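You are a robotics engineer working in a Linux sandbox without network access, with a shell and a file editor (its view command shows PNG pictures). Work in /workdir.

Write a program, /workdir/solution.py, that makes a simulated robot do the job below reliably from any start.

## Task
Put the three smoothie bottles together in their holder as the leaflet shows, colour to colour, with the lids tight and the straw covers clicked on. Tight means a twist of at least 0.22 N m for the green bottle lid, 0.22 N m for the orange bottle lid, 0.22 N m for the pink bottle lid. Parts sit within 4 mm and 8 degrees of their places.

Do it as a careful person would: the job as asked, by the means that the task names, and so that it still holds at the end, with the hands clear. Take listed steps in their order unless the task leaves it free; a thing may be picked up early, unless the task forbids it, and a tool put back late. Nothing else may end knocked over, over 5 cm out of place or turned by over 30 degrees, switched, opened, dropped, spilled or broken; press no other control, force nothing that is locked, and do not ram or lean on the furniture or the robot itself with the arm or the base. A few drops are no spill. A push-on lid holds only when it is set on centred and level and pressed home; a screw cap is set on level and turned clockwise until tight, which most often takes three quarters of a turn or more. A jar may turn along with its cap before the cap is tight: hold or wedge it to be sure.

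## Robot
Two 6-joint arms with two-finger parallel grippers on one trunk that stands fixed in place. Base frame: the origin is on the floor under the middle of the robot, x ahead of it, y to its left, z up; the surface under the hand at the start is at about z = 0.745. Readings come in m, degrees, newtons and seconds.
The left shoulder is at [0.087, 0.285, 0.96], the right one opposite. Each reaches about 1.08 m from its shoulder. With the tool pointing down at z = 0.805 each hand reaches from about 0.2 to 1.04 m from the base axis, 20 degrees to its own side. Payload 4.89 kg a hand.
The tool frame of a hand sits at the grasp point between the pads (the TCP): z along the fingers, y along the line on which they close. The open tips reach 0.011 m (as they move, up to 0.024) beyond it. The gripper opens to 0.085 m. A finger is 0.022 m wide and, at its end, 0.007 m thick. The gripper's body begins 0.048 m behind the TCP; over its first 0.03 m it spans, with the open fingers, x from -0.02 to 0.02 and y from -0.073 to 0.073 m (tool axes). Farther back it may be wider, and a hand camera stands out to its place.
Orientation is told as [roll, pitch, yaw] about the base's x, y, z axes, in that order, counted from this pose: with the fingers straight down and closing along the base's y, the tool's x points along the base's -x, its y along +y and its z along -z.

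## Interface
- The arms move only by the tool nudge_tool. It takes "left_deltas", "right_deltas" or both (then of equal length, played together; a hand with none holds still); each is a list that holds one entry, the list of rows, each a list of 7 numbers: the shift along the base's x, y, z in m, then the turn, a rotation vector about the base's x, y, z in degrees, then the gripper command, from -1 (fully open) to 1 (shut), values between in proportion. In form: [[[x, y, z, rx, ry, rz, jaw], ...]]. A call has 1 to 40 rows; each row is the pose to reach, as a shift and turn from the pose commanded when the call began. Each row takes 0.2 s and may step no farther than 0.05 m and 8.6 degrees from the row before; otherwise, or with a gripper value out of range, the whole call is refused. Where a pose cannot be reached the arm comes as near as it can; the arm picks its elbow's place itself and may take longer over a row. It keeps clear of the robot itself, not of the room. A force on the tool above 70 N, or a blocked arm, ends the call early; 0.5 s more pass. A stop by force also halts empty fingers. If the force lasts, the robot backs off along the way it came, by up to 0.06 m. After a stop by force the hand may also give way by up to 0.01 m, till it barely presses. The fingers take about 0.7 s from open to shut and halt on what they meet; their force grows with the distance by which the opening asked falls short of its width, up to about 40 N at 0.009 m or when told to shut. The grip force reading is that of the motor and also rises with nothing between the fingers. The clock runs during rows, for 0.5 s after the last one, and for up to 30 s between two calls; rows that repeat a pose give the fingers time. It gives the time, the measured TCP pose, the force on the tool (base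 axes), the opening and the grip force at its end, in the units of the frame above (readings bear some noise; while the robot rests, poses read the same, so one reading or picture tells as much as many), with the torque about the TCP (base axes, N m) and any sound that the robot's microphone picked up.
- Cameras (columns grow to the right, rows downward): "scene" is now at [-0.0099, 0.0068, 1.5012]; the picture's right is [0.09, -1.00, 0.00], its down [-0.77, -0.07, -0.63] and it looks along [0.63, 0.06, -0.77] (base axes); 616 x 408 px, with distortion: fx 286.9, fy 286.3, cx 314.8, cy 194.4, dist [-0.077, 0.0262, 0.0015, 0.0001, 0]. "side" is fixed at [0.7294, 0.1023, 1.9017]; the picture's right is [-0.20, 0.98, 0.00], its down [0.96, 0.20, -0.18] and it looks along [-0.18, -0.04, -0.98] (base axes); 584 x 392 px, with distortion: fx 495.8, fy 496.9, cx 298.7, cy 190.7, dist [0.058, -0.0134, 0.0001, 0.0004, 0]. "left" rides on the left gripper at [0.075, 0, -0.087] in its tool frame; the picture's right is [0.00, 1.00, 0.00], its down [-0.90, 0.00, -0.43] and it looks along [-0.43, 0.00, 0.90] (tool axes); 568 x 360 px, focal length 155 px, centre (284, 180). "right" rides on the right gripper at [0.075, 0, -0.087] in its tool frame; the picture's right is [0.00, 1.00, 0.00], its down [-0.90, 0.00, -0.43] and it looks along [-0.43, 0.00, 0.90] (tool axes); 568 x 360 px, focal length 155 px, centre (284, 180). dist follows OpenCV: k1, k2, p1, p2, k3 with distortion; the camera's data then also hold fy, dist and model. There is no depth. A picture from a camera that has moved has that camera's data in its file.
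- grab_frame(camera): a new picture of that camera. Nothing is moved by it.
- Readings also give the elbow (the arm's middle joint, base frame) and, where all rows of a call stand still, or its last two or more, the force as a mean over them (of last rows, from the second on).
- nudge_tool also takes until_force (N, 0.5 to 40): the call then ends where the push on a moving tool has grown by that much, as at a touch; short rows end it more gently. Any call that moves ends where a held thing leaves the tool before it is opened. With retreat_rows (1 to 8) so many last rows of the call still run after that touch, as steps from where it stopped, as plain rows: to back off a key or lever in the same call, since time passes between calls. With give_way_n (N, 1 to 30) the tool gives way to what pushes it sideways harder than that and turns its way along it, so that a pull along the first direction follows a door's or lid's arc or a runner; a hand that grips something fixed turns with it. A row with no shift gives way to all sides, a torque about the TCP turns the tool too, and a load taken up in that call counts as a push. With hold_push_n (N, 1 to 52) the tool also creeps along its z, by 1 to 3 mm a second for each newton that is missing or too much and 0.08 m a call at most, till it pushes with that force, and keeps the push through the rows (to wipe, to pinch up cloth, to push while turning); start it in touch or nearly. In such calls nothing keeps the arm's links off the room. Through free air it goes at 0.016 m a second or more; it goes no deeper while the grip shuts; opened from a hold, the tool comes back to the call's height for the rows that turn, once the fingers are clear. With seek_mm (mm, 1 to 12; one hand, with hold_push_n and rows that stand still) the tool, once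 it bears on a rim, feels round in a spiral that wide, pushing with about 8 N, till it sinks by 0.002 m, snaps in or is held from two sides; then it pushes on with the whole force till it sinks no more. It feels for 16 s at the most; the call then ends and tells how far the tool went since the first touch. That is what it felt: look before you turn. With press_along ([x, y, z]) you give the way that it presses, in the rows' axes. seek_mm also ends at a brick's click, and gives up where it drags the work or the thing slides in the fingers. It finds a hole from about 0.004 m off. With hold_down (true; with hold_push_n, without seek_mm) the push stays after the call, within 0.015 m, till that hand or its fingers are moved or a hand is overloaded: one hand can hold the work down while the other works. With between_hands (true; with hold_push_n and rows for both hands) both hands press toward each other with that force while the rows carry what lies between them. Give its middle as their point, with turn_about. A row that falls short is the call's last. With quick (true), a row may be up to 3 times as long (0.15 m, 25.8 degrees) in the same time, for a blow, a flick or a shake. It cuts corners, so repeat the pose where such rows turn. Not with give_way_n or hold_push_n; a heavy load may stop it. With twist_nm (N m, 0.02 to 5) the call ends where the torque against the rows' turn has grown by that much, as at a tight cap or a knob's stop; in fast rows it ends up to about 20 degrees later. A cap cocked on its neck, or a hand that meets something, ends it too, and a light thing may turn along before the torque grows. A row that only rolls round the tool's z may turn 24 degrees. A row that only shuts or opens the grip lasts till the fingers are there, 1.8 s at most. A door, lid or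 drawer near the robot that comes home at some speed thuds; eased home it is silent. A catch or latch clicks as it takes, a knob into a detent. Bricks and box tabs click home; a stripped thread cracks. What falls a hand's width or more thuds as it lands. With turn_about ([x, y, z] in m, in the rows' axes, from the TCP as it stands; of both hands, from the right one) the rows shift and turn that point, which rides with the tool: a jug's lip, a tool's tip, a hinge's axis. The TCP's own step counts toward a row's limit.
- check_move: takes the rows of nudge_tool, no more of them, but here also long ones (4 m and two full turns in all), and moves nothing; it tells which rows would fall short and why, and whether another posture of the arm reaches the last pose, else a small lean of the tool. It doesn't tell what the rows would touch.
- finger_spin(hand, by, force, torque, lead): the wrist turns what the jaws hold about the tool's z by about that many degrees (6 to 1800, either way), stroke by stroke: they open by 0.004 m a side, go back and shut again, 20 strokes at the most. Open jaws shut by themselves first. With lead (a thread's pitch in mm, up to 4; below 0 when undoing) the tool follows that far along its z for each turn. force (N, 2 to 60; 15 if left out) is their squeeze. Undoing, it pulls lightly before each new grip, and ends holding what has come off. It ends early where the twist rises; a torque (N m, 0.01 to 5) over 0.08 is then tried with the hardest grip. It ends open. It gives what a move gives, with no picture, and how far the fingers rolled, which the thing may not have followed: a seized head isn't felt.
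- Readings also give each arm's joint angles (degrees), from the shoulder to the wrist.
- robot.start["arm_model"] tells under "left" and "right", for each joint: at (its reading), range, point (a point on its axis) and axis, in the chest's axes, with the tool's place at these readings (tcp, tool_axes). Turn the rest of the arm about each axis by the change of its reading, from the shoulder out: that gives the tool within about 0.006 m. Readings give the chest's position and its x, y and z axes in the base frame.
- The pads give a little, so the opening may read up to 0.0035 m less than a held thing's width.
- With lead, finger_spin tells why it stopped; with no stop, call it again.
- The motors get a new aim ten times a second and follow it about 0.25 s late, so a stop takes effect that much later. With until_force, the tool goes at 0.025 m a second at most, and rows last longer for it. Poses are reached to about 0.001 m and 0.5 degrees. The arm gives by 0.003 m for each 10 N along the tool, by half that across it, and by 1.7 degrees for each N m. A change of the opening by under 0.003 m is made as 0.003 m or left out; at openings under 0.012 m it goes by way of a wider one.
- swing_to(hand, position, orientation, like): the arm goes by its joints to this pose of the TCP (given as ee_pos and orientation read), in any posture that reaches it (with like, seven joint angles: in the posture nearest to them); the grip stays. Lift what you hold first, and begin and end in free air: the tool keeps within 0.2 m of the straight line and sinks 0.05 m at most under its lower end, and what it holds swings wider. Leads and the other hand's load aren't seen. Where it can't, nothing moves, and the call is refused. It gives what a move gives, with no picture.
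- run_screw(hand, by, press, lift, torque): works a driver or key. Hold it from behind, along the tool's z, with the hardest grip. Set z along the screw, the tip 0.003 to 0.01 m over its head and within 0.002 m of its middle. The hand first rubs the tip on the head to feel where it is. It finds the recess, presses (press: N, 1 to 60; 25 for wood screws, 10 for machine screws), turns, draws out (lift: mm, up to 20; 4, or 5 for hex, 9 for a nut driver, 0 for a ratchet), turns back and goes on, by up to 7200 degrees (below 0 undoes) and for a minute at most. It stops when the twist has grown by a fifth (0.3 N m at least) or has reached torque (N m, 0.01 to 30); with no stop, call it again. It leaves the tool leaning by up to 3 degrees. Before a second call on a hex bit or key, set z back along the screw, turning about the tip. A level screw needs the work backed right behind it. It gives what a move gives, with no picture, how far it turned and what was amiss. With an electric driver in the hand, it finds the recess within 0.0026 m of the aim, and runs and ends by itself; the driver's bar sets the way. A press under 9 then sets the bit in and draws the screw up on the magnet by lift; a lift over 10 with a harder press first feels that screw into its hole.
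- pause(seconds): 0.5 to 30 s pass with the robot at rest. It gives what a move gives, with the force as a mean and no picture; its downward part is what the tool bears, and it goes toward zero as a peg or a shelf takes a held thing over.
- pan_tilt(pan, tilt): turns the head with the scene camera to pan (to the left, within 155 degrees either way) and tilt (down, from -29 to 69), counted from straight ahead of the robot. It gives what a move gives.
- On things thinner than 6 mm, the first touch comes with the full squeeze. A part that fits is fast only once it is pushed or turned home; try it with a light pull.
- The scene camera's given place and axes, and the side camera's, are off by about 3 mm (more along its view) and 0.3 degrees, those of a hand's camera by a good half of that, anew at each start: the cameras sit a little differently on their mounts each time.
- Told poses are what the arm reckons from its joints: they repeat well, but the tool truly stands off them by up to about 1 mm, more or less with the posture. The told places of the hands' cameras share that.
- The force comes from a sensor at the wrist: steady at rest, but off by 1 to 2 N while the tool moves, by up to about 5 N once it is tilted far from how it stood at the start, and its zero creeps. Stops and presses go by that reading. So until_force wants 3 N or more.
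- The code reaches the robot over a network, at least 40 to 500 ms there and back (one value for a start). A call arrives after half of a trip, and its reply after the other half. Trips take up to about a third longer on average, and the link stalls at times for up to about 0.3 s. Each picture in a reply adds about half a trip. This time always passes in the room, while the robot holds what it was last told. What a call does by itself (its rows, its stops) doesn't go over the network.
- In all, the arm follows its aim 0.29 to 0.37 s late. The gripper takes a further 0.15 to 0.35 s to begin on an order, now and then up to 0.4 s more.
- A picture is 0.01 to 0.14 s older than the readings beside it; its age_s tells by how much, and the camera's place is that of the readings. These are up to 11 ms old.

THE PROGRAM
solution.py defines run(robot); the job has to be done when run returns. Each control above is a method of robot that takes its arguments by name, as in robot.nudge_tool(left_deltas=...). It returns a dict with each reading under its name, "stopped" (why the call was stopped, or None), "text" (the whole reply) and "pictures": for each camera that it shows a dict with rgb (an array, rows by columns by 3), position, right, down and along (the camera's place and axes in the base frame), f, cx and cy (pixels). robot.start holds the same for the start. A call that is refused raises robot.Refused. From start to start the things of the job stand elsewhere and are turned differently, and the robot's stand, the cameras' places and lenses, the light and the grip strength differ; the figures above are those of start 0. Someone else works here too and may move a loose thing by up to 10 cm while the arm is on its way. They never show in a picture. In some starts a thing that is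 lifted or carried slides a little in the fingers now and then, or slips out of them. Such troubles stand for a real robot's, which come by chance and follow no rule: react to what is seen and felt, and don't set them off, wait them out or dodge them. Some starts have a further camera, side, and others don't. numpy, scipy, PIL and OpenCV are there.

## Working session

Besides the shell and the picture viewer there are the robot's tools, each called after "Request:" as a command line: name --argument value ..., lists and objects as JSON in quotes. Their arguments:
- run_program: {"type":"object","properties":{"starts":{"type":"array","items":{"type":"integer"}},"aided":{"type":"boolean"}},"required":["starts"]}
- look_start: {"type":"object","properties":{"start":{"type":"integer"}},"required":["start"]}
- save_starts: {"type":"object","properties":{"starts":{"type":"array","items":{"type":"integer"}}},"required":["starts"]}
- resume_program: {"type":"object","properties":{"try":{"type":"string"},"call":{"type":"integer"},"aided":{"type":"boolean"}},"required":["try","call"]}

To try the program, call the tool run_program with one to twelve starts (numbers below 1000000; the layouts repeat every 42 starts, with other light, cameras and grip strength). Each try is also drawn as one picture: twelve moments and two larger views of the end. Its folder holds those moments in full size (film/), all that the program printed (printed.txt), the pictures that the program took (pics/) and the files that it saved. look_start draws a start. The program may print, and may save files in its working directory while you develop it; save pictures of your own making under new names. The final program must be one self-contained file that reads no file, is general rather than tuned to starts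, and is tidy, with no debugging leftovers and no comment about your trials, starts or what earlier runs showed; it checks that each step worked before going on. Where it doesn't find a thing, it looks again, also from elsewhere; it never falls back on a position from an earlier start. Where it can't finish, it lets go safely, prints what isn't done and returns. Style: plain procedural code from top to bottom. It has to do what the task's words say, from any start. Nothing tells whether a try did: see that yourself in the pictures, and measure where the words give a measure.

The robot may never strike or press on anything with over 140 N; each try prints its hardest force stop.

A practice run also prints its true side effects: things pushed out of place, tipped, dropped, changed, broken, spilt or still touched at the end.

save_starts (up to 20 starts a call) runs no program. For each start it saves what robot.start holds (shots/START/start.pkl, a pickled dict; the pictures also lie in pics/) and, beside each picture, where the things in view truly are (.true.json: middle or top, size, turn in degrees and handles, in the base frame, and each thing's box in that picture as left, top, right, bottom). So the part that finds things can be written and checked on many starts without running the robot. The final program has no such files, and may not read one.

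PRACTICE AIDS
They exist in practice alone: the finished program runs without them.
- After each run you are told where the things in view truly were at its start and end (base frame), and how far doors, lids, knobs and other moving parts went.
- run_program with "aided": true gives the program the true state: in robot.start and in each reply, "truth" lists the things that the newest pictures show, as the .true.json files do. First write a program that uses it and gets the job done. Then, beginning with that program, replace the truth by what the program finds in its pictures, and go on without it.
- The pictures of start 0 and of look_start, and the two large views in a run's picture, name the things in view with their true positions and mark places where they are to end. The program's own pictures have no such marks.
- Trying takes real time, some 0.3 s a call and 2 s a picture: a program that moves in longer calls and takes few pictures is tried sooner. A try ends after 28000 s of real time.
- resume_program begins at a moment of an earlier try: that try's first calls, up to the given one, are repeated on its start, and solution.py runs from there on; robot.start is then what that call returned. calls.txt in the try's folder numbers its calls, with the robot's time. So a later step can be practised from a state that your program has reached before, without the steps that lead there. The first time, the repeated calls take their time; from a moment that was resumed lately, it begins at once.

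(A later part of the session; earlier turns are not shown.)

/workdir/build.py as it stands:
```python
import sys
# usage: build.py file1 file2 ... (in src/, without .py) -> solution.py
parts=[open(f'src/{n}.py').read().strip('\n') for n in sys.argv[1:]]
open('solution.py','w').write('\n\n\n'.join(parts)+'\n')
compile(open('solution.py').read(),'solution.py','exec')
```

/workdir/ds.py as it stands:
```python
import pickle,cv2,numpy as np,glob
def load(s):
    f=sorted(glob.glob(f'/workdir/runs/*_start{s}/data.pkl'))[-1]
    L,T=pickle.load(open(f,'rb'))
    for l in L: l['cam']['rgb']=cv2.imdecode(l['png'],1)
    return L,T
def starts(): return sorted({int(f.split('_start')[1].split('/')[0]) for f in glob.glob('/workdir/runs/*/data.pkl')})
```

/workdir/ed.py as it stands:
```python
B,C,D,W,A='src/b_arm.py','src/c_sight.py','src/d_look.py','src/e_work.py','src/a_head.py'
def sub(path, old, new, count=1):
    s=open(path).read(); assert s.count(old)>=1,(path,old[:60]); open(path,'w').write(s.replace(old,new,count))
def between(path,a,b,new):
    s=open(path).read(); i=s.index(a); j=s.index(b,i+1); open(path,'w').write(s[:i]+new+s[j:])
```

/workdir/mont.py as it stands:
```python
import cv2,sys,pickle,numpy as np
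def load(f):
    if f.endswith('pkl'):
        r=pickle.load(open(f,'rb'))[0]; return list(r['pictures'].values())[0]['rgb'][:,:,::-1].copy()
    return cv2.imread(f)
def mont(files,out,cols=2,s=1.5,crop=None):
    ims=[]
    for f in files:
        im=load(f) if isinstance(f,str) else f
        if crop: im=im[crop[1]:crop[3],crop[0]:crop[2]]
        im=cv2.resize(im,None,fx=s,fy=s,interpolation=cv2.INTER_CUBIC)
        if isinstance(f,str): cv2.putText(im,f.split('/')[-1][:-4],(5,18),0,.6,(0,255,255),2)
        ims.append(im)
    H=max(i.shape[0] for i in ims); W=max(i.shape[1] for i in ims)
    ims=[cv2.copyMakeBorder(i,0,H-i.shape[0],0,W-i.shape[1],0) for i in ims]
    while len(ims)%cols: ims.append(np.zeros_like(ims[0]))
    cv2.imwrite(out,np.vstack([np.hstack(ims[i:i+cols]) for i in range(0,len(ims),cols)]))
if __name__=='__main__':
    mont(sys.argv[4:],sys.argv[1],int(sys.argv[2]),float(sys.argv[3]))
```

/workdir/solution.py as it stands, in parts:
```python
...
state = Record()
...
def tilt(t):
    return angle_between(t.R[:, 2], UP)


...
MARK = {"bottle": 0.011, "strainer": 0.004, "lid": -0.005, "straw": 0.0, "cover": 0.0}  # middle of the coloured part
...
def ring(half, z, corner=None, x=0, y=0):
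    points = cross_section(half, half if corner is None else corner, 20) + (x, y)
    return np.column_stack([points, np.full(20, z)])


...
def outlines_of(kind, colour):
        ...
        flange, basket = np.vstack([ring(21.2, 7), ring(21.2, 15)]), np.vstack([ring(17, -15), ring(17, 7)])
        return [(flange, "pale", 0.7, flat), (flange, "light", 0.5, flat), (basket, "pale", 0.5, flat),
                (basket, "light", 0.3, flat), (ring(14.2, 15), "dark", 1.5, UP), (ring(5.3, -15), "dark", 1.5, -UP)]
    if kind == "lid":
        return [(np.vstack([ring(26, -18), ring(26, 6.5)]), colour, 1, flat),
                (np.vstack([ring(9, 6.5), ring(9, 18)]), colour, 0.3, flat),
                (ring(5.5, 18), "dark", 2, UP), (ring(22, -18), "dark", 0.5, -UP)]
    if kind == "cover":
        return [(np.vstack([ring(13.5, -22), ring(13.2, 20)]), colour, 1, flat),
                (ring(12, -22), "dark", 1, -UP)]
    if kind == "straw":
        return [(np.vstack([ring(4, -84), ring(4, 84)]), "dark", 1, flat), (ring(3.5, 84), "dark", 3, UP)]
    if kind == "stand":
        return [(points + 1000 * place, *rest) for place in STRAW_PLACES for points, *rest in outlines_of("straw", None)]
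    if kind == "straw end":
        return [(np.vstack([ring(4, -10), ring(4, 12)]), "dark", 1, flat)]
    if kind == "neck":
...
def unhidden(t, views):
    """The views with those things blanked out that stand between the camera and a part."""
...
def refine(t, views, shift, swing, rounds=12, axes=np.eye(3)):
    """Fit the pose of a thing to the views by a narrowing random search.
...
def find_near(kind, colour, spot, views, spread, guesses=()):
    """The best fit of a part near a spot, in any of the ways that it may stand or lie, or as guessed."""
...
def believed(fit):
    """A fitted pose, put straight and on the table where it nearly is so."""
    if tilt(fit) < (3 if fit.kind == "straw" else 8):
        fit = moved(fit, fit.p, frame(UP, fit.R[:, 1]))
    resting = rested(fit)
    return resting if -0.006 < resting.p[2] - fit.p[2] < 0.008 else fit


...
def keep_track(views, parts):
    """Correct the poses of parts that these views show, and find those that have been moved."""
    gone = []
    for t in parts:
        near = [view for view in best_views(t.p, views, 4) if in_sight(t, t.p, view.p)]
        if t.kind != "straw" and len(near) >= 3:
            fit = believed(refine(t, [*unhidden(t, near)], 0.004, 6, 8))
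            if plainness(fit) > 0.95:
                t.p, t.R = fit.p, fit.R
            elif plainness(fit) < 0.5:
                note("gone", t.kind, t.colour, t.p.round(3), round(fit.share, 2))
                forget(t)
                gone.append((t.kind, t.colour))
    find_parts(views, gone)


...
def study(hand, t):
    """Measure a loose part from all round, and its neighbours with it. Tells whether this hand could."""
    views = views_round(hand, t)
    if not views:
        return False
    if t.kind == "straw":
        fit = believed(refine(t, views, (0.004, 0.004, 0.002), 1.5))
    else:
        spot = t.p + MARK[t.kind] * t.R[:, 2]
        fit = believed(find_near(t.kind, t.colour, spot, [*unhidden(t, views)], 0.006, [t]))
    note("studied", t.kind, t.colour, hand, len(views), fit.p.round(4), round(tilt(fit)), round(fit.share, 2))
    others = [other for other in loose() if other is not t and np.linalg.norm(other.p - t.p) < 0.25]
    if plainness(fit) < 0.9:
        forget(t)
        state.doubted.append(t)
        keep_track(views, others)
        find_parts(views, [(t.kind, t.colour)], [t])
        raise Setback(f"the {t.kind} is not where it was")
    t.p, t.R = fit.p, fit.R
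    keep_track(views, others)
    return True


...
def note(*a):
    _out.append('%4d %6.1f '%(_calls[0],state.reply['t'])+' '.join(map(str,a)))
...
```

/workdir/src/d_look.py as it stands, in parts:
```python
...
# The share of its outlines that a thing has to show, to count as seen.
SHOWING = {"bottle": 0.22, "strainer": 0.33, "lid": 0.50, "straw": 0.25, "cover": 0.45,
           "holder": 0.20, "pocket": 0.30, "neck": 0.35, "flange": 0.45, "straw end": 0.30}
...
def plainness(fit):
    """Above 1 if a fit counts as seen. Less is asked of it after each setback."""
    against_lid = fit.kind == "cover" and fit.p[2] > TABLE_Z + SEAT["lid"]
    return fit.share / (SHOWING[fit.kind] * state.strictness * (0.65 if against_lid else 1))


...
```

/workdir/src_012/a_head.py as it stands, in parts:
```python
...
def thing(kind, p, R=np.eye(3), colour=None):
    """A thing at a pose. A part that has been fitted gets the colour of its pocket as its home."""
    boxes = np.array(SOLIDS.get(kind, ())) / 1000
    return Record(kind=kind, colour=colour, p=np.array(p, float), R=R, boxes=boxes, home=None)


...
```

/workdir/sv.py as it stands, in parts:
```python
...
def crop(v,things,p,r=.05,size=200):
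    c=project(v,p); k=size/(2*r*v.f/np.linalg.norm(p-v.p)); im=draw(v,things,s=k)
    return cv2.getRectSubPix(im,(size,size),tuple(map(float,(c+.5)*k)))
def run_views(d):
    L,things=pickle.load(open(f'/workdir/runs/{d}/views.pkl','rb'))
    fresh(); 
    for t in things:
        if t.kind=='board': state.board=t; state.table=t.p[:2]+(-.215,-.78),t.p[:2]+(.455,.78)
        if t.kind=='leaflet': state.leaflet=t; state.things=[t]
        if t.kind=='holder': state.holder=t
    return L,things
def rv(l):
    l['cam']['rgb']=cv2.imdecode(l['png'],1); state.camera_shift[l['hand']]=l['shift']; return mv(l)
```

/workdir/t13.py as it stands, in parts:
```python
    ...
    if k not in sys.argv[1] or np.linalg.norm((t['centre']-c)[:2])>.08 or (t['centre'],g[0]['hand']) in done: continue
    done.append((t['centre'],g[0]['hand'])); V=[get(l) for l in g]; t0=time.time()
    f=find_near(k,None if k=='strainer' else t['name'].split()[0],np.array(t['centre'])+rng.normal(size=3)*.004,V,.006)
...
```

```bash
cd /workdir && python - <<'E'
exec(open('/workdir/ed.py').read())
sub(C,'ring(13.2, 20)','ring(13.2, 18)')
between(D,'''    if t.kind == "straw":
        fit = believed(refine(t, views, (0.004''','''    note("studied"''','''    if t.kind == "straw":
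        seen = refine(t, views, (0.004, 0.004, 0.002), 1.5)
    else:
        seen = find_near(t.kind, t.colour, t.p + MARK[t.kind] * t.R[:, 2], [*unhidden(t, views)], 0.006, [t])
    fit = believed(seen)
''')
sub(D,'''    t.p, t.R = fit.p, fit.R
    keep_track(views, others)
    return True''','''    if t.kind != "straw" and len(views) == 4 and tilt(fit) < 1:
        state.camera_shift[hand][2] += 0.6 * (seen.p[2] - fit.p[2])  # a standing part shows the camera's true height
    t.p, t.R = fit.p, fit.R
    keep_track(views, others)
    return True''')
sub(D,'''fit.p.round(4), round(tilt(fit)), round(fit.share, 2))
    others''','''fit.p.round(4), round(tilt(fit)), round(fit.share, 2), "dz", round((seen.p[2] - fit.p[2]) * 1000, 1))
    others''')
E
sed -i 's/V=\[get(l) for l in g\]; t0/V=[get(l) for l in g]; state.things=[x for x in things if x.kind in ("stand","holder","leaflet")] if get is rv else state.things; V=[*unhidden(thing(k,t["centre"]),V)]; t0/' t13.py; python t13.py cover,lid 012_start31 | tail -5;  python build.py a_head b_arm c_sight d_look e_work dev_log && python -c "import ast;ast.parse(open('solution.py').read())"
```

```text
012_start31 32 cover 4 [-3.6 -3.8 -3.2] tilt 95/90 share 0.38
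cover lying 4 mean [2.14 3.23 1.41 0.65 0.32] max [5.2 3.5 4.5] min share 0.38
cover up 5 mean [1.21 2.57 0.64 0.86 0.33] max [1.4 2.8 0.8] min share 0.80
lid lying 1 mean [1.37 0.89 1.69 0.7  0.57] max [1.4 0.9 1.7] min share 0.70
lid up 3 mean [1.11 1.89 1.73 0.78 0.6 ] max [1.5 2.6 2.2] min share 0.74
```

```bash
cd /workdir && cat > t22.py <<'E'
exec(open('/workdir/sv.py').read())
from mont import mont
L,things=run_views('012_start31'); V=[rv(l) for l in L if 30<=l['call']<=38]
state.things=[x for x in things if x.kind in("stand","holder","leaflet")]
c=np.array([.719,-.083,.771]); print([(x.kind,x.p.round(3)) for x in state.things],[t['centre'] for t in L[12]['truth'] if 'steel' in t['name']])
U=[*unhidden(thing('cover',c),V)]; f=find_near('cover','orange',c,U,.006); print(f.p,f.R[:,2],f.share)
ims=[crop(v,[f],c,.05,300) for v in V]
for v in U:
    sh=v.shades.reshape(-1,*v.size)[1]; v.rgb=np.dstack([np.nan_to_num(sh)*255]*2+[np.isnan(sh)*120+np.nan_to_num(sh)*255]).astype(np.uint8); ims.append(crop(v,[f],c,.05,300))
mont(ims,'v/a.png',4,1)
E
python t22.py
```

```text
[('holder', array([ 0.616, -0.081,  0.782])), ('leaflet', array([ 0.965, -0.034,  0.878])), ('stand', array([ 0.755, -0.079,  0.78 ]))] [[0.756, -0.025, 0.841], [0.756, -0.08, 0.841], [0.756, -0.135, 0.841]]
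[ 0.71528004 -0.0869194   0.76765702] [ 0.10593307 -0.99131486 -0.0779297 ] 0.3811836318776964
```

View /workdir/v/a.png

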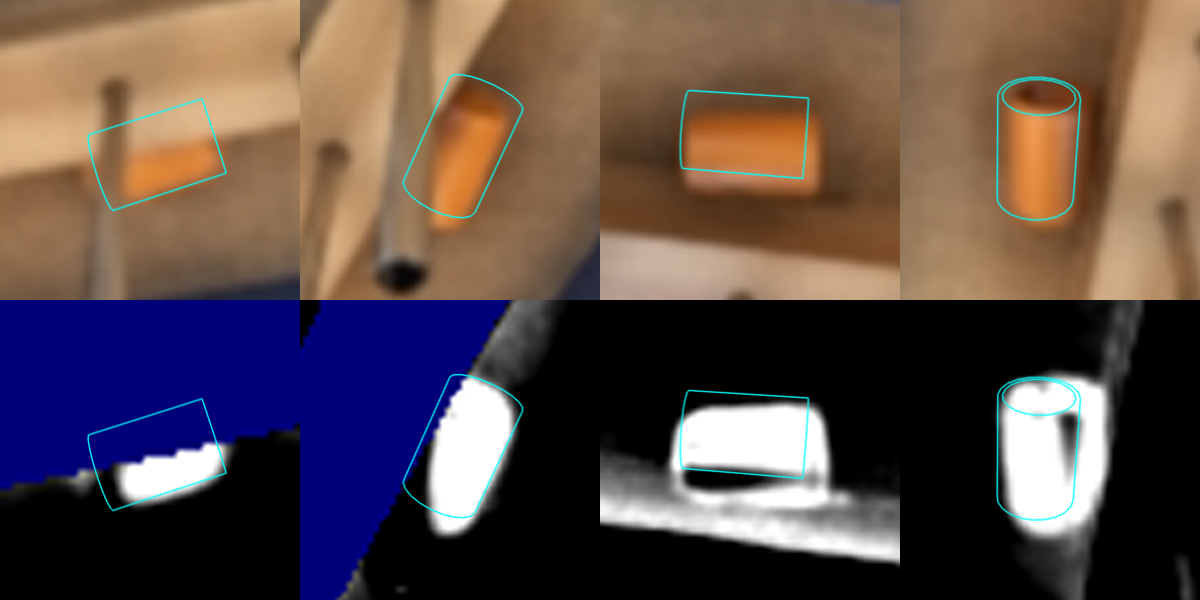

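```bash
cd /workdir && sed -i 's/"cover": 0.45,$/"cover": 0.40,/; s/(0.65 if against_lid/(0.7 if against_lid/' src/d_look.py && grep -n '"cover": 0.40' src/d_look.py && python build.py a_head b_arm c_sight d_look e_work dev_log
```

```text
4:SHOWING = {"bottle": 0.22, "strainer": 0.33, "lid": 0.50, "straw": 0.25, "cover": 0.40,
```

Request:
run_program --starts '[1,4,6,7,10,11,12,13,15,17,19,21]' --aided true

```text
start 1: the program ran to its end; ended at 1913 s after 879 calls; force stops 0; side effects: none; picture: runs/015_start1/film.png
truly, at the start (base frame, m): green smoothie bottle middle [0.73, 0.27, 0.819], turned -110.0 degrees; strainer insert middle [0.611, 0.522, 0.765], turned 16.0 degrees; steel straw middle [0.706, 0.175, 0.841], turned -90.0 degrees; orange smoothie bottle middle [0.866, 0.391, 0.772], turned 77.0 degrees; strainer insert middle [0.682, 0.4, 0.772], turned -104.0 degrees; steel straw middle [0.706, 0.12, 0.841], turned -90.0 degrees; pink smoothie bottle middle [0.534, 0.599, 0.772], turned -175.0 degrees; strainer insert middle [0.603, 0.35, 0.772], turned -175.0 degrees; steel straw middle [0.706, 0.065, 0.841], turned -90.0 degrees; green bottle lid middle [0.599, -0.303, 0.763], turned 115.0 degrees; green straw cover middle [0.598, -0.182, 0.771], turned 38.0 degrees; orange bottle lid middle [0.53, -0.099, 0.775], turned 55.0 degrees; orange straw cover middle [0.648, 0.254, 0.771], turned 20.0 degrees; pink bottle lid middle [0.611, -0.115, 0.775], turned -90.0 degrees; pink straw cover middle [0.797, -0.223, 0.758], turned -6.0 degrees; bottle holder middle [0.561, 0.12, 0.784], turned -90.0 degrees
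truly, at the end (base frame, m): green smoothie bottle middle [0.564, 0.206, 0.824], turned -94.0 degrees; strainer insert middle [0.562, 0.037, 0.879], turned 150.0 degrees; steel straw middle [0.564, 0.206, 0.85], turned -90.0 degrees; orange smoothie bottle middle [0.563, 0.121, 0.824], turned -5.0 degrees; strainer insert middle [0.563, 0.122, 0.879], turned -131.0 degrees; steel straw middle [0.564, 0.121, 0.85], turned -90.0 degrees; pink smoothie bottle middle [0.561, 0.037, 0.824], turned -5.0 degrees; strainer insert middle [0.564, 0.206, 0.879], turned 162.0 degrees; steel straw middle [0.562, 0.037, 0.85], turned -88.0 degrees; green bottle lid middle [0.564, 0.206, 0.893], turned -122.0 degrees; green straw cover middle [0.564, 0.206, 0.921], turned 145.0 degrees; orange bottle lid middle [0.563, 0.121, 0.893], turned 174.0 degrees; orange straw cover middle [0.563, 0.121, 0.921], turned 99.0 degrees; pink bottle lid middle [0.561, 0.037, 0.893], turned 0.0 degrees; pink straw cover middle [0.561, 0.037, 0.921], turned -165.0 degrees
fitted 15 setbacks 1  cpu 121

start 4: the program ran to its end; ended at 1363 s after 725 calls; force stops 0; side effects: none; picture: runs/015_start4/film.png
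truly, at the start (base frame, m): green smoothie bottle middle [0.557, 0.209, 0.819], turned 27.0 degrees; strainer insert middle [0.554, 0.49, 0.76], turned 106.0 degrees; steel straw middle [0.606, 0.125, 0.841], turned -90.0 degrees; orange smoothie bottle middle [0.481, 0.367, 0.819], turned 156.0 degrees; strainer insert middle [0.429, 0.488, 0.764], turned 141.0 degrees; steel straw middle [0.606, 0.07, 0.841], turned -90.0 degrees; pink smoothie bottle middle [0.626, 0.381, 0.819], turned -179.0 degrees; strainer insert middle [0.359, 0.366, 0.772], turned 116.0 degrees; steel straw middle [0.606, 0.015, 0.841], turned -90.0 degrees; green bottle lid middle [0.369, -0.213, 0.775], turned 167.0 degrees; green straw cover middle [0.583, -0.27, 0.77], turned 52.0 degrees; orange bottle lid middle [0.325, 0.059, 0.77], turned -59.0 degrees; orange straw cover middle [0.561, -0.05, 0.77], turned -13.0 degrees; pink bottle lid middle [0.324, -0.072, 0.769], turned -137.0 degrees; pink straw cover middle [0.648, -0.145, 0.77], turned -49.0 degrees; bottle holder middle [0.461, 0.07, 0.784], turned -90.0 degrees
truly, at the end (base frame, m): green smoothie bottle middle [0.461, 0.156, 0.824], turned -5.0 degrees; strainer insert middle [0.461, -0.014, 0.879], turned 42.0 degrees; steel straw middle [0.461, 0.156, 0.85], turned -90.0 degrees; orange smoothie bottle middle [0.461, 0.071, 0.824], turned -5.0 degrees; strainer insert middle [0.461, 0.071, 0.879], turned -143.0 degrees; steel straw middle [0.46, 0.07, 0.85], turned -90.0 degrees; pink smoothie bottle middle [0.46, -0.014, 0.824], turned 175.0 degrees; strainer insert middle [0.462, 0.157, 0.879], turned 6.0 degrees; steel straw middle [0.461, -0.014, 0.85], turned -105.0 degrees; green bottle lid middle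 [0.461, 0.156, 0.893], turned -76.0 degrees; green straw cover middle [0.461, 0.156, 0.921], turned 45.0 degrees; orange bottle lid middle [0.461, 0.071, 0.893], turned -2.0 degrees; orange straw cover middle [0.461, 0.071, 0.921], turned -94.0 degrees; pink bottle lid middle [0.46, -0.014, 0.893], turned -23.0 degrees; pink straw cover middle [0.46, -0.014, 0.921], turned 6.0 degrees
fitted 15 setbacks 1  cpu 90

start 6: the program ran to its end; ended at 1394 s after 664 calls; force stops 0; side effects: none; picture: runs/015_start6/film.png
truly, at the start (base frame, m): green smoothie bottle middle [0.691, 0.082, 0.819], turned 6.0 degrees; strainer insert middle [0.427, 0.313, 0.765], turned -166.0 degrees; steel straw middle [0.706, 0.025, 0.841], turned -90.0 degrees; orange smoothie bottle middle [0.525, 0.345, 0.819], turned 169.0 degrees; strainer insert middle [0.423, 0.205, 0.76], turned -163.0 degrees; steel straw middle [0.706, -0.03, 0.841], turned -90.0 degrees; pink smoothie bottle middle [0.711, 0.261, 0.819], turned 99.0 degrees; strainer insert middle [0.596, 0.338, 0.772], turned 167.0 degrees; steel straw middle [0.706, -0.085, 0.841], turned -90.0 degrees; green bottle lid middle [0.572, -0.452, 0.763], turned -8.0 degrees; green straw cover middle [0.591, -0.322, 0.77], turned -2.0 degrees; orange bottle lid middle [0.436, -0.079, 0.772], turned -131.0 degrees; orange straw cover middle [0.715, -0.163, 0.77], turned -14.0 degrees; pink bottle lid middle [0.779, -0.36, 0.771], turned 176.0 degrees; pink straw cover middle [0.755, -0.262, 0.77], turned -103.0 degrees; bottle holder middle [0.561, -0.03, 0.784], turned -90.0 degrees
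truly, at the end (base frame, m): green smoothie bottle middle [0.564, 0.055, 0.824], turned -5.0 degrees; strainer insert middle [0.562, -0.115, 0.879], turned 145.0 degrees; steel straw middle [0.565, 0.054, 0.85], turned -91.0 degrees; orange smoothie bottle middle [0.563, -0.03, 0.824], turned 175.0 degrees; strainer insert middle [0.565, 0.055, 0.879], turned 172.0 degrees; steel straw middle [0.564, -0.029, 0.85], turned -90.0 degrees; pink smoothie bottle middle [0.562, -0.115, 0.824], turned 85.0 degrees; strainer insert middle [0.564, -0.03, 0.879], turned 120.0 degrees; steel straw middle [0.562, -0.115, 0.85], turned -89.0 degrees; green bottle lid middle [0.564, 0.055, 0.893], turned 91.0 degrees; green straw cover middle [0.564, 0.055, 0.921], turned 176.0 degrees; orange bottle lid middle [0.563, -0.03, 0.893], turned 40.0 degrees; orange straw cover middle [0.563, -0.03, 0.921], turned 120.0 degrees; pink bottle lid middle [0.562, -0.115, 0.893], turned -25.0 degrees; pink straw cover middle [0.562, -0.115, 0.921], turned 2.0 degrees
fitted 15 setbacks 1  cpu 94

start 7: the program ran to its end; ended at 1220 s after 675 calls; force stops 0; side effects: none; picture: runs/015_start7/film.png
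truly, at the start (base frame, m): green smoothie bottle middle [0.694, -0.12, 0.819], turned 86.0 degrees; strainer insert middle [0.553, 0.428, 0.764], turned -7.0 degrees; steel straw middle [0.706, 0.075, 0.841], turned -90.0 degrees; orange smoothie bottle middle [0.853, 0.374, 0.772], turned 102.0 degrees; strainer insert middle [0.725, 0.253, 0.772], turned -27.0 degrees; steel straw middle [0.706, 0.02, 0.841], turned -90.0 degrees; pink smoothie bottle middle [0.616, 0.258, 0.819], turned 141.0 degrees; strainer insert middle [0.487, 0.34, 0.772], turned 83.0 degrees; steel straw middle [0.706, -0.035, 0.841], turned -90.0 degrees; green bottle lid middle [0.472, -0.303, 0.775], turned 142.0 degrees; green straw cover middle [0.586, -0.389, 0.758], turned 90.0 degrees; orange bottle lid middle [0.424, -0.152, 0.769], turned -92.0 degrees; orange straw cover middle [0.651, -0.046, 0.77], turned 48.0 degrees; pink bottle lid middle [0.611, -0.215, 0.775], turned -90.0 degrees; pink straw cover middle [0.752, -0.235, 0.77], turned -31.0 degrees; green towel middle [0.861, -0.518, 0.766], its own corners [[0.901, -0.607, 0.746], [0.826, -0.605, 0.749], [0.771, -0.576, 0.748], [0.899, -0.442, 0.747]], 21% lying open
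truly, at the end (base frame, m): green smoothie bottle middle [0.564, 0.105, 0.824], turned 84.0 degrees; strainer insert middle [0.561, -0.064, 0.879], turned 97.0 degrees; steel straw middle [0.564, 0.105, 0.85], turned -91.0 degrees; orange smoothie bottle middle [0.562, 0.02, 0.824], turned -95.0 degrees; strainer insert middle [0.564, 0.105, 0.879], turned -167.0 degrees; steel straw middle [0.562, 0.021, 0.85], turned -91.0 degrees; pink smoothie bottle middle [0.561, -0.065, 0.824], turned 175.0 degrees; strainer insert middle [0.563, 0.02, 0.879], turned 39.0 degrees; steel straw middle [0.56, -0.064, 0.85], turned -90.0 degrees; green bottle lid middle [0.564, 0.105, 0.893], turned -16.0 degrees; green straw cover middle [0.564, 0.105, 0.921], turned -92.0 degrees; orange bottle lid middle [0.562, 0.02, 0.893], turned 87.0 degrees; orange straw cover middle [0.562, 0.02, 0.921], turned 40.0 degrees; pink bottle lid middle [0.561, -0.065, 0.893], turned 3.0 degrees; pink straw cover middle [0.561, -0.065, 0.921], turned -117.0 degrees
fitted 15 setbacks 1  cpu 88

start 10: the program ran to its end; ended at 1261 s after 634 calls; force stops 0; side effects: none; picture: runs/015_start10/film.png
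truly, at the start (base frame, m): green smoothie bottle middle [0.584, 0.155, 0.819], turned -68.0 degrees; strainer insert middle [0.364, 0.245, 0.772], turned -113.0 degrees; steel straw middle [0.556, 0.075, 0.841], turned -90.0 degrees; orange smoothie bottle middle [0.38, 0.39, 0.819], turned -49.0 degrees; strainer insert middle [0.56, 0.269, 0.772], turned -118.0 degrees; steel straw middle [0.556, 0.02, 0.841], turned -90.0 degrees; pink smoothie bottle middle [0.477, 0.367, 0.819], turned 74.0 degrees; strainer insert middle [0.302, 0.266, 0.772], turned 1.0 degrees; steel straw middle [0.556, -0.035, 0.841], turned -90.0 degrees; green bottle lid middle [0.421, -0.374, 0.771], turned 69.0 degrees; green straw cover middle [0.59, -0.293, 0.77], turned 111.0 degrees; orange bottle lid middle [0.285, -0.167, 0.772], turned 92.0 degrees; orange straw cover middle [0.49, -0.045, 0.77], turned -125.0 degrees; pink bottle lid middle [0.426, -0.214, 0.775], turned 89.0 degrees; pink straw cover middle [0.61, -0.235, 0.77], turned 123.0 degrees; bottle leaflet middle [0.756, 0.023, 0.878], turned -86.0 degrees
truly, at the end (base frame, m): green smoothie bottle middle [0.414, 0.103, 0.824], turned -94.0 degrees; strainer insert middle [0.414, 0.103, 0.879], turned -137.0 degrees; steel straw middle [0.413, 0.104, 0.85], turned -91.0 degrees; orange smoothie bottle middle [0.412, 0.018, 0.824], turned -96.0 degrees; strainer insert middle [0.41, -0.067, 0.879], turned -159.0 degrees; steel straw middle [0.413, 0.019, 0.85], turned -95.0 degrees; pink smoothie bottle middle [0.41, -0.066, 0.824], turned 84.0 degrees; strainer insert middle [0.412, 0.018, 0.879], turned -5.0 degrees; steel straw middle [0.409, -0.067, 0.85], turned -79.0 degrees; green bottle lid middle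 [0.414, 0.103, 0.893], turned -11.0 degrees; green straw cover middle [0.414, 0.103, 0.921], turned -45.0 degrees; orange bottle lid middle [0.412, 0.018, 0.893], turned -118.0 degrees; orange straw cover middle [0.412, 0.018, 0.921], turned -121.0 degrees; pink bottle lid middle [0.41, -0.066, 0.893], turned -177.0 degrees; pink straw cover middle [0.41, -0.066, 0.921], turned -64.0 degrees; green towel middle [0.711, -0.518, 0.766], its own corners [[0.751, -0.607, 0.746], [0.676, -0.605, 0.749], [0.621, -0.576, 0.748], [0.749, -0.442, 0.747]], 21% lying open
fitted 15 setbacks 0  cpu 88

start 11: the program ran to its end; ended at 657 s after 376 calls; force stops 0; side effects: none; picture: runs/015_start11/film.png
truly, at the start (base frame, m): green smoothie bottle middle [0.577, 0.083, 0.819], turned 153.0 degrees; strainer insert middle [0.498, 0.201, 0.772], turned -30.0 degrees; steel straw middle [0.606, 0.025, 0.841], turned -90.0 degrees; orange smoothie bottle middle [0.481, 0.329, 0.819], turned -114.0 degrees; strainer insert middle [0.325, 0.208, 0.76], turned -53.0 degrees; steel straw middle [0.606, -0.03, 0.841], turned -90.0 degrees; pink smoothie bottle middle [0.619, 0.19, 0.819], turned 143.0 degrees; strainer insert middle [0.358, 0.341, 0.772], turned 109.0 degrees; steel straw middle [0.606, -0.085, 0.841], turned -90.0 degrees; green bottle lid middle [0.457, -0.452, 0.763], turned -13.0 degrees; green straw cover middle [0.551, -0.367, 0.771], turned 109.0 degrees; orange bottle lid middle [0.326, -0.301, 0.77], turned 155.0 degrees; orange straw cover middle [0.53, -0.084, 0.771], turned 82.0 degrees; pink bottle lid middle [0.352, -0.099, 0.775], turned -79.0 degrees; pink straw cover middle [0.662, -0.27, 0.77], turned 121.0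 degrees; cork board middle [0.506, -0.03, 0.773], turned -90.0 degrees
truly, at the end (base frame, m): green smoothie bottle middle [0.463, 0.055, 0.824], turned 174.0 degrees; strainer insert middle [0.462, 0.056, 0.879], turned -56.0 degrees; steel straw middle [0.606, 0.025, 0.841], turned -90.0 degrees; orange smoothie bottle middle [0.462, -0.03, 0.824], turned -177.0 degrees; strainer insert middle [0.462, -0.03, 0.879], turned -77.0 degrees; steel straw middle [0.606, -0.03, 0.841], turned -90.0 degrees; pink smoothie bottle middle [0.462, -0.115, 0.824], turned -179.0 degrees; strainer insert middle [0.462, -0.115, 0.879], turned -45.0 degrees; steel straw middle [0.606, -0.085, 0.841], turned -90.0 degrees; green bottle lid middle [0.463, 0.055, 0.893], turned 93.0 degrees; green straw cover middle [0.551, -0.367, 0.771], turned 109.0 degrees; orange bottle lid middle [0.326, -0.301, 0.77], turned 155.0 degrees; orange straw cover middle [0.53, -0.084, 0.771], turned 82.0 degrees; pink bottle lid middle [0.352, -0.099, 0.775], turned -79.0 degrees; pink straw cover middle [0.662, -0.27, 0.77], turned 121.0 degrees; bottle holder middle [0.462, -0.03, 0.784], turned -91.0 degrees
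Not done: the lid at the orange pocket.
Not done: the lid at the pink pocket.
Not done: the straw at the green pocket.
Not done: the straw at the orange pocket.
Not done: the straw at the pink pocket.
Not done: the cover at the green pocket.
Not done: the cover at the orange pocket.
Not done: the cover at the pink pocket.
fitted 7 setbacks 31  cpu 74

start 12: the program ran to its end; ended at 1154 s after 627 calls; force stops 0; side effects: none; picture: runs/015_start12/film.png
truly, at the start (base frame, m): green smoothie bottle middle [0.676, 0.171, 0.819], turned -58.0 degrees; strainer insert middle [0.372, 0.25, 0.76], turned -32.0 degrees; steel straw middle [0.656, 0.075, 0.841], turned -90.0 degrees; orange smoothie bottle middle [0.449, 0.265, 0.819], turned 3.0 degrees; strainer insert middle [0.646, 0.332, 0.772], turned 86.0 degrees; steel straw middle [0.656, 0.02, 0.841], turned -90.0 degrees; pink smoothie bottle middle [0.715, 0.501, 0.772], turned -8.0 degrees; strainer insert middle [0.466, 0.356, 0.772], turned -23.0 degrees; steel straw middle [0.656, -0.035, 0.841], turned -90.0 degrees; green bottle lid middle [0.541, -0.34, 0.775], turned 137.0 degrees; green straw cover middle [0.625, -0.338, 0.77], turned -178.0 degrees; orange bottle lid middle [0.378, -0.271, 0.77], turned 15.0 degrees; orange straw cover middle [0.423, -0.136, 0.77], turned -18.0 degrees; pink bottle lid middle [0.587, -0.196, 0.775], turned 63.0 degrees; pink straw cover middle [0.717, -0.291, 0.77], turned 54.0 degrees; bottle holder middle [0.511, 0.02, 0.784], turned -90.0 degrees
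truly, at the end (base frame, m): green smoothie bottle middle [0.512, 0.106, 0.824], turned -95.0 degrees; strainer insert middle [0.512, 0.106, 0.879], turned -57.0 degrees; steel straw middle [0.513, 0.106, 0.85], turned -92.0 degrees; orange smoothie bottle middle [0.511, 0.021, 0.824], turned -5.0 degrees; strainer insert middle [0.51, -0.065, 0.879], turned 46.0 degrees; steel straw middle [0.511, 0.02, 0.85], turned -91.0 degrees; pink smoothie bottle middle [0.51, -0.064, 0.824], turned 175.0 degrees; strainer insert middle [0.511, 0.021, 0.879], turned -69.0 degrees; steel straw middle [0.51, -0.063, 0.85], turned -87.0 degrees; green bottle lid middle [0.512, 0.106, 0.893], turned -108.0 degrees; green straw cover middle [0.512, 0.106, 0.921], turned -40.0 degrees; orange bottle lid middle [0.511, 0.021, 0.893], turned -163.0 degrees; orange straw cover middle [0.511, 0.021, 0.921], turned 73.0 degrees; pink bottle lid middle [0.51, -0.064, 0.893], turned 160.0 degrees; pink straw cover middle [0.51, -0.064, 0.921], turned -73.0 degrees
fitted 15 setbacks 0  cpu 86

start 13: the program ran to its end; ended at 1384 s after 636 calls; force stops 0; side effects: none; picture: runs/015_start13/film.png
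truly, at the start (base frame, m): green smoothie bottle middle [0.523, -0.117, 0.819], turned 161.0 degrees; strainer insert middle [0.755, 0.224, 0.772], turned -30.0 degrees; steel straw middle [0.756, 0.025, 0.841], turned -90.0 degrees; orange smoothie bottle middle [0.627, 0.229, 0.819], turned 107.0 degrees; strainer insert middle [0.833, 0.264, 0.765], turned -16.0 degrees; steel straw middle [0.756, -0.03, 0.841], turned -90.0 degrees; pink smoothie bottle middle [0.656, 0.38, 0.807], turned 1.0 degrees; strainer insert middle [0.627, 0.306, 0.772], turned -150.0 degrees; steel straw middle [0.756, -0.085, 0.841], turned -90.0 degrees; green bottle lid middle [0.725, -0.404, 0.775], turned -44.0 degrees; green straw cover middle [0.701, -0.317, 0.771], turned -180.0 degrees; orange bottle lid middle [0.478, -0.276, 0.77], turned -36.0 degrees; orange straw cover middle [0.706, -0.021, 0.771], turned -62.0 degrees; pink bottle lid middle [0.661, -0.265, 0.775], turned -90.0 degrees; pink straw cover middle [0.81, -0.322, 0.77], turned 152.0 degrees; bottle holder middle [0.611, -0.03, 0.784], turned -90.0 degrees
truly, at the end (base frame, m): green smoothie bottle middle [0.612, 0.056, 0.824], turned 177.0 degrees; strainer insert middle [0.613, 0.056, 0.879], turned -52.0 degrees; steel straw middle [0.612, 0.056, 0.85], turned -89.0 degrees; orange smoothie bottle middle [0.612, -0.029, 0.824], turned 176.0 degrees; strainer insert middle [0.611, -0.114, 0.879], turned -58.0 degrees; steel straw middle [0.612, -0.03, 0.85], turned -91.0 degrees; pink smoothie bottle middle [0.612, -0.114, 0.824], turned -4.0 degrees; strainer insert middle [0.612, -0.029, 0.879], turned 174.0 degrees; steel straw middle [0.612, -0.114, 0.85], turned -89.0 degrees; green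 bottle lid middle [0.612, 0.056, 0.893], turned 151.0 degrees; green straw cover middle [0.612, 0.056, 0.921], turned 93.0 degrees; orange bottle lid middle [0.612, -0.029, 0.893], turned 55.0 degrees; orange straw cover middle [0.612, -0.029, 0.921], turned 82.0 degrees; pink bottle lid middle [0.612, -0.114, 0.893], turned -32.0 degrees; pink straw cover middle [0.612, -0.114, 0.921], turned -57.0 degrees
fitted 15 setbacks 0  cpu 106

start 15: the program ran to its end; ended at 1237 s after 640 calls; force stops 0; side effects: none; picture: runs/015_start15/film.png
truly, at the start (base frame, m): green smoothie bottle middle [0.602, 0.064, 0.819], turned 58.0 degrees; strainer insert middle [0.677, 0.289, 0.772], turned -15.0 degrees; steel straw middle [0.656, 0.075, 0.841], turned -90.0 degrees; orange smoothie bottle middle [0.553, 0.245, 0.819], turned -89.0 degrees; strainer insert middle [0.447, 0.427, 0.76], turned 18.0 degrees; steel straw middle [0.656, 0.02, 0.841], turned -90.0 degrees; pink smoothie bottle middle [0.564, 0.341, 0.819], turned 26.0 degrees; strainer insert middle [0.376, 0.348, 0.76], turned 37.0 degrees; steel straw middle [0.656, -0.035, 0.841], turned -90.0 degrees; green bottle lid middle [0.557, -0.344, 0.775], turned -148.0 degrees; green straw cover middle [0.404, -0.279, 0.77], turned 103.0 degrees; orange bottle lid middle [0.377, -0.193, 0.77], turned 85.0 degrees; orange straw cover middle [0.634, -0.086, 0.771], turned -76.0 degrees; pink bottle lid middle [0.398, -0.034, 0.775], turned 165.0 degrees; pink straw cover middle [0.683, -0.206, 0.771], turned 147.0 degrees; bottle holder middle [0.511, 0.02, 0.784], turned -90.0 degrees
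truly, at the end (base frame, m): green smoothie bottle middle [0.513, 0.105, 0.824], turned 85.0 degrees; strainer insert middle [0.512, 0.105, 0.879], turned -47.0 degrees; steel straw middle [0.513, 0.105, 0.85], turned -91.0 degrees; orange smoothie bottle middle [0.512, 0.02, 0.824], turned -94.0 degrees; strainer insert middle [0.512, -0.066, 0.879], turned -42.0 degrees; steel straw middle [0.512, 0.02, 0.85], turned -90.0 degrees; pink smoothie bottle middle [0.511, -0.065, 0.824], turned -3.0 degrees; strainer insert middle [0.512, 0.02, 0.879], turned -10.0 degrees; steel straw middle [0.51, -0.064, 0.85], turned -89.0 degrees; green bottle lid middle [0.513, 0.105, 0.893], turned -28.0 degrees; green straw cover middle [0.513, 0.105, 0.921], turned 167.0 degrees; orange bottle lid middle [0.512, 0.02, 0.893], turned -87.0 degrees; orange straw cover middle [0.512, 0.02, 0.921], turned -86.0 degrees; pink bottle lid middle [0.511, -0.065, 0.893], turned -119.0 degrees; pink straw cover middle [0.511, -0.065, 0.921], turned -69.0 degrees
fitted 15 setbacks 2  cpu 90

start 17: the program ran to its end; ended at 504 s after 218 calls; force stops 0; side effects: none; picture: runs/015_start17/film.png
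truly, at the start (base frame, m): green smoothie bottle middle [0.513, 0.17, 0.819], turned 98.0 degrees; strainer insert middle [0.462, 0.398, 0.772], turned -142.0 degrees; steel straw middle [0.556, 0.075, 0.841], turned -90.0 degrees; orange smoothie bottle middle [0.405, 0.306, 0.819], turned 67.0 degrees; strainer insert middle [0.554, 0.277, 0.772], turned 13.0 degrees; steel straw middle [0.556, 0.02, 0.841], turned -90.0 degrees; pink smoothie bottle middle [0.716, 0.264, 0.772], turned -107.0 degrees; strainer insert middle [0.278, 0.361, 0.766], turned -33.0 degrees; steel straw middle [0.556, -0.035, 0.841], turned -90.0 degrees; green bottle lid middle [0.571, -0.352, 0.775], turned 73.0 degrees; green straw cover middle [0.4, -0.348, 0.77], turned 36.0 degrees; orange bottle lid middle [0.298, -0.111, 0.775], turned 98.0 degrees; orange straw cover middle [0.315, -0.033, 0.77], turned 12.0 degrees; pink bottle lid middle [0.461, -0.215, 0.775], turned -90.0 degrees; pink straw cover middle [0.65, -0.25, 0.759], turned -56.0 degrees; bottle holder middle [0.411, 0.02, 0.784], turned -90.0 degrees
truly, at the end (base frame, m): green smoothie bottle middle [0.411, 0.105, 0.824], turned 90.0 degrees; strainer insert middle [0.462, 0.398, 0.772], turned -142.0 degrees; orange smoothie bottle middle [0.411, 0.02, 0.824], turned 3.0 degrees; strainer insert middle [0.411, 0.105, 0.879], turned -15.0 degrees; steel straw middle [0.556, 0.02, 0.841], turned -90.0 degrees; pink smoothie bottle middle [0.412, -0.065, 0.824], turned 90.0 degrees; strainer insert middle [0.279, 0.362, 0.765], turned -33.0 degrees; steel straw middle [0.556, -0.035, 0.841], turned -90.0 degrees; green bottle lid middle [0.571, -0.352, 0.775], turned 73.0 degrees; orange bottle lid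 middle [0.298, -0.111, 0.775], turned 98.0 degrees; orange straw cover middle [0.316, -0.03, 0.77], turned 79.0 degrees; pink bottle lid middle [0.461, -0.215, 0.775], turned -90.0 degrees; pink straw cover middle [0.65, -0.25, 0.759], turned -56.0 degrees; bottle holder middle [0.411, 0.02, 0.784], turned -90.0 degrees; cork board middle [0.456, 0.02, 0.773], turned -90.0 degrees
Not done: the strainer at the orange pocket.
Not done: the strainer at the pink pocket.
Not done: the lid at the green pocket.
Not done: the lid at the orange pocket.
Not done: the lid at the pink pocket.
Not done: the straw at the green pocket.
Not done: the straw at the orange pocket.
Not done: the straw at the pink pocket.
Not done: the cover at the green pocket.
Not done: the cover at the orange pocket.
Not done: the cover at the pink pocket.
fitted 4 setbacks 31  cpu 75

start 19: the program ran to its end; ended at 1186 s after 644 calls; force stops 0; side effects: none; picture: runs/015_start19/film.png
truly, at the start (base frame, m): green smoothie bottle middle [0.74, 0.163, 0.819], turned 105.0 degrees; strainer insert middle [0.522, 0.343, 0.772], turned 94.0 degrees; steel straw middle [0.706, 0.075, 0.841], turned -90.0 degrees; orange smoothie bottle middle [0.538, 0.26, 0.819], turned 168.0 degrees; strainer insert middle [0.678, 0.37, 0.772], turned -84.0 degrees; steel straw middle [0.706, 0.02, 0.841], turned -90.0 degrees; pink smoothie bottle middle [0.842, 0.448, 0.772], turned -75.0 degrees; strainer insert middle [0.584, 0.434, 0.76], turned 5.0 degrees; steel straw middle [0.706, -0.035, 0.841], turned -90.0 degrees; green bottle lid middle [0.517, -0.266, 0.775], turned 146.0 degrees; green straw cover middle [0.748, -0.342, 0.77], turned 89.0 degrees; orange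 bottle lid middle [0.427, -0.052, 0.77], turned -47.0 degrees; orange straw cover middle [0.655, -0.102, 0.771], turned -140.0 degrees; pink bottle lid middle [0.611, -0.215, 0.775], turned -90.0 degrees; pink straw cover middle [0.673, -0.206, 0.771], turned -54.0 degrees; bottle holder middle [0.561, 0.02, 0.784], turned -90.0 degrees
truly, at the end (base frame, m): green smoothie bottle middle [0.564, 0.107, 0.824], turned 84.0 degrees; strainer insert middle [0.564, 0.107, 0.879], turned 59.0 degrees; steel straw middle [0.564, 0.107, 0.85], turned -91.0 degrees; orange smoothie bottle middle [0.563, 0.022, 0.824], turned 85.0 degrees; strainer insert middle [0.563, 0.022, 0.879], turned -131.0 degrees; steel straw middle [0.563, 0.021, 0.85], turned -89.0 degrees; pink smoothie bottle middle [0.562, -0.063, 0.824], turned -5.0 degrees; strainer insert middle [0.561, -0.064, 0.879], turned -56.0 degrees; steel straw middle [0.561, -0.062, 0.85], turned -90.0 degrees; green bottle lid middle [0.564, 0.107, 0.893], turned -102.0 degrees; green straw cover middle [0.564, 0.107, 0.921], turned -43.0 degrees; orange bottle lid middle [0.563, 0.022, 0.893], turned 34.0 degrees; orange straw cover middle [0.563, 0.022, 0.921], turned -61.0 degrees; pink bottle lid middle [0.562, -0.063, 0.893], turned 5.0 degrees; pink straw cover middle [0.562, -0.063, 0.921], turned -83.0 degrees
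fitted 15 setbacks 1  cpu 90

start 21: the program ran to its end; ended at 31 s after 17 calls; force stops 0; side effects: none; picture: runs/015_start21/film.png
truly, at the start (base frame, m): green smoothie bottle middle [0.647, 0.084, 0.819], turned 90.0 degrees; strainer insert middle [0.496, 0.195, 0.772], turned -90.0 degrees; steel straw middle [0.656, 0.025, 0.841], turned -90.0 degrees; orange smoothie bottle middle [0.603, 0.217, 0.819], turned 68.0 degrees; strainer insert middle [0.423, 0.194, 0.772], turned 64.0 degrees; steel straw middle [0.656, -0.03, 0.841], turned -90.0 degrees; pink smoothie bottle middle [0.658, 0.348, 0.819], turned -146.0 degrees; strainer insert middle [0.439, 0.38, 0.764], turned -1.0 degrees; steel straw middle [0.656, -0.085, 0.841], turned -90.0 degrees; green bottle lid middle [0.588, -0.346, 0.775], turned -62.0 degrees; green straw cover middle [0.491, -0.376, 0.771], turned 149.0 degrees; orange bottle lid middle [0.403, -0.233, 0.775], turned -131.0 degrees; orange straw cover middle [0.591, -0.069, 0.771], turned 172.0 degrees; pink bottle lid middle [0.559, -0.247, 0.775], turned 31.0 degrees; pink straw cover middle [0.707, -0.237, 0.77], turned -26.0 degrees; bottle holder middle [0.511, -0.03, 0.784], turned -90.0 degrees
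truly, at the end (base frame, m): green smoothie bottle middle [0.647, 0.084, 0.819], turned 90.0 degrees; strainer insert middle [0.496, 0.195, 0.772], turned -90.0 degrees; steel straw middle [0.656, 0.025, 0.841], turned -90.0 degrees; orange smoothie bottle middle [0.603, 0.217, 0.819], turned 68.0 degrees; strainer insert middle [0.423, 0.194, 0.772], turned 64.0 degrees; steel straw middle [0.656, -0.03, 0.841], turned -90.0 degrees; pink smoothie bottle middle [0.658, 0.348, 0.819], turned -146.0 degrees; strainer insert middle [0.439, 0.38, 0.764], turned -1.0 degrees; steel straw middle [0.656, -0.085, 0.841], turned -90.0 degrees; green bottle lid middle [0.588, -0.346, 0.775], turned -62.0 degrees; green straw cover middle [0.491, -0.376, 0.771], turned 149.0 degrees; orange bottle lid middle [0.403, -0.233, 0.775], turned -131.0 degrees; orange straw cover middle [0.591, -0.069, 0.771], turned 172.0 degrees; pink bottle lid middle [0.559, -0.247, 0.775], turned 31.0 degrees; pink straw cover middle [0.707, -0.237, 0.77], turned -26.0 degrees; bottle holder middle [0.511, -0.03, 0.784], turned -90.0 degrees
Nothing is done: the holder was not found.
fitted 0 setbacks 2  cpu 4
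```

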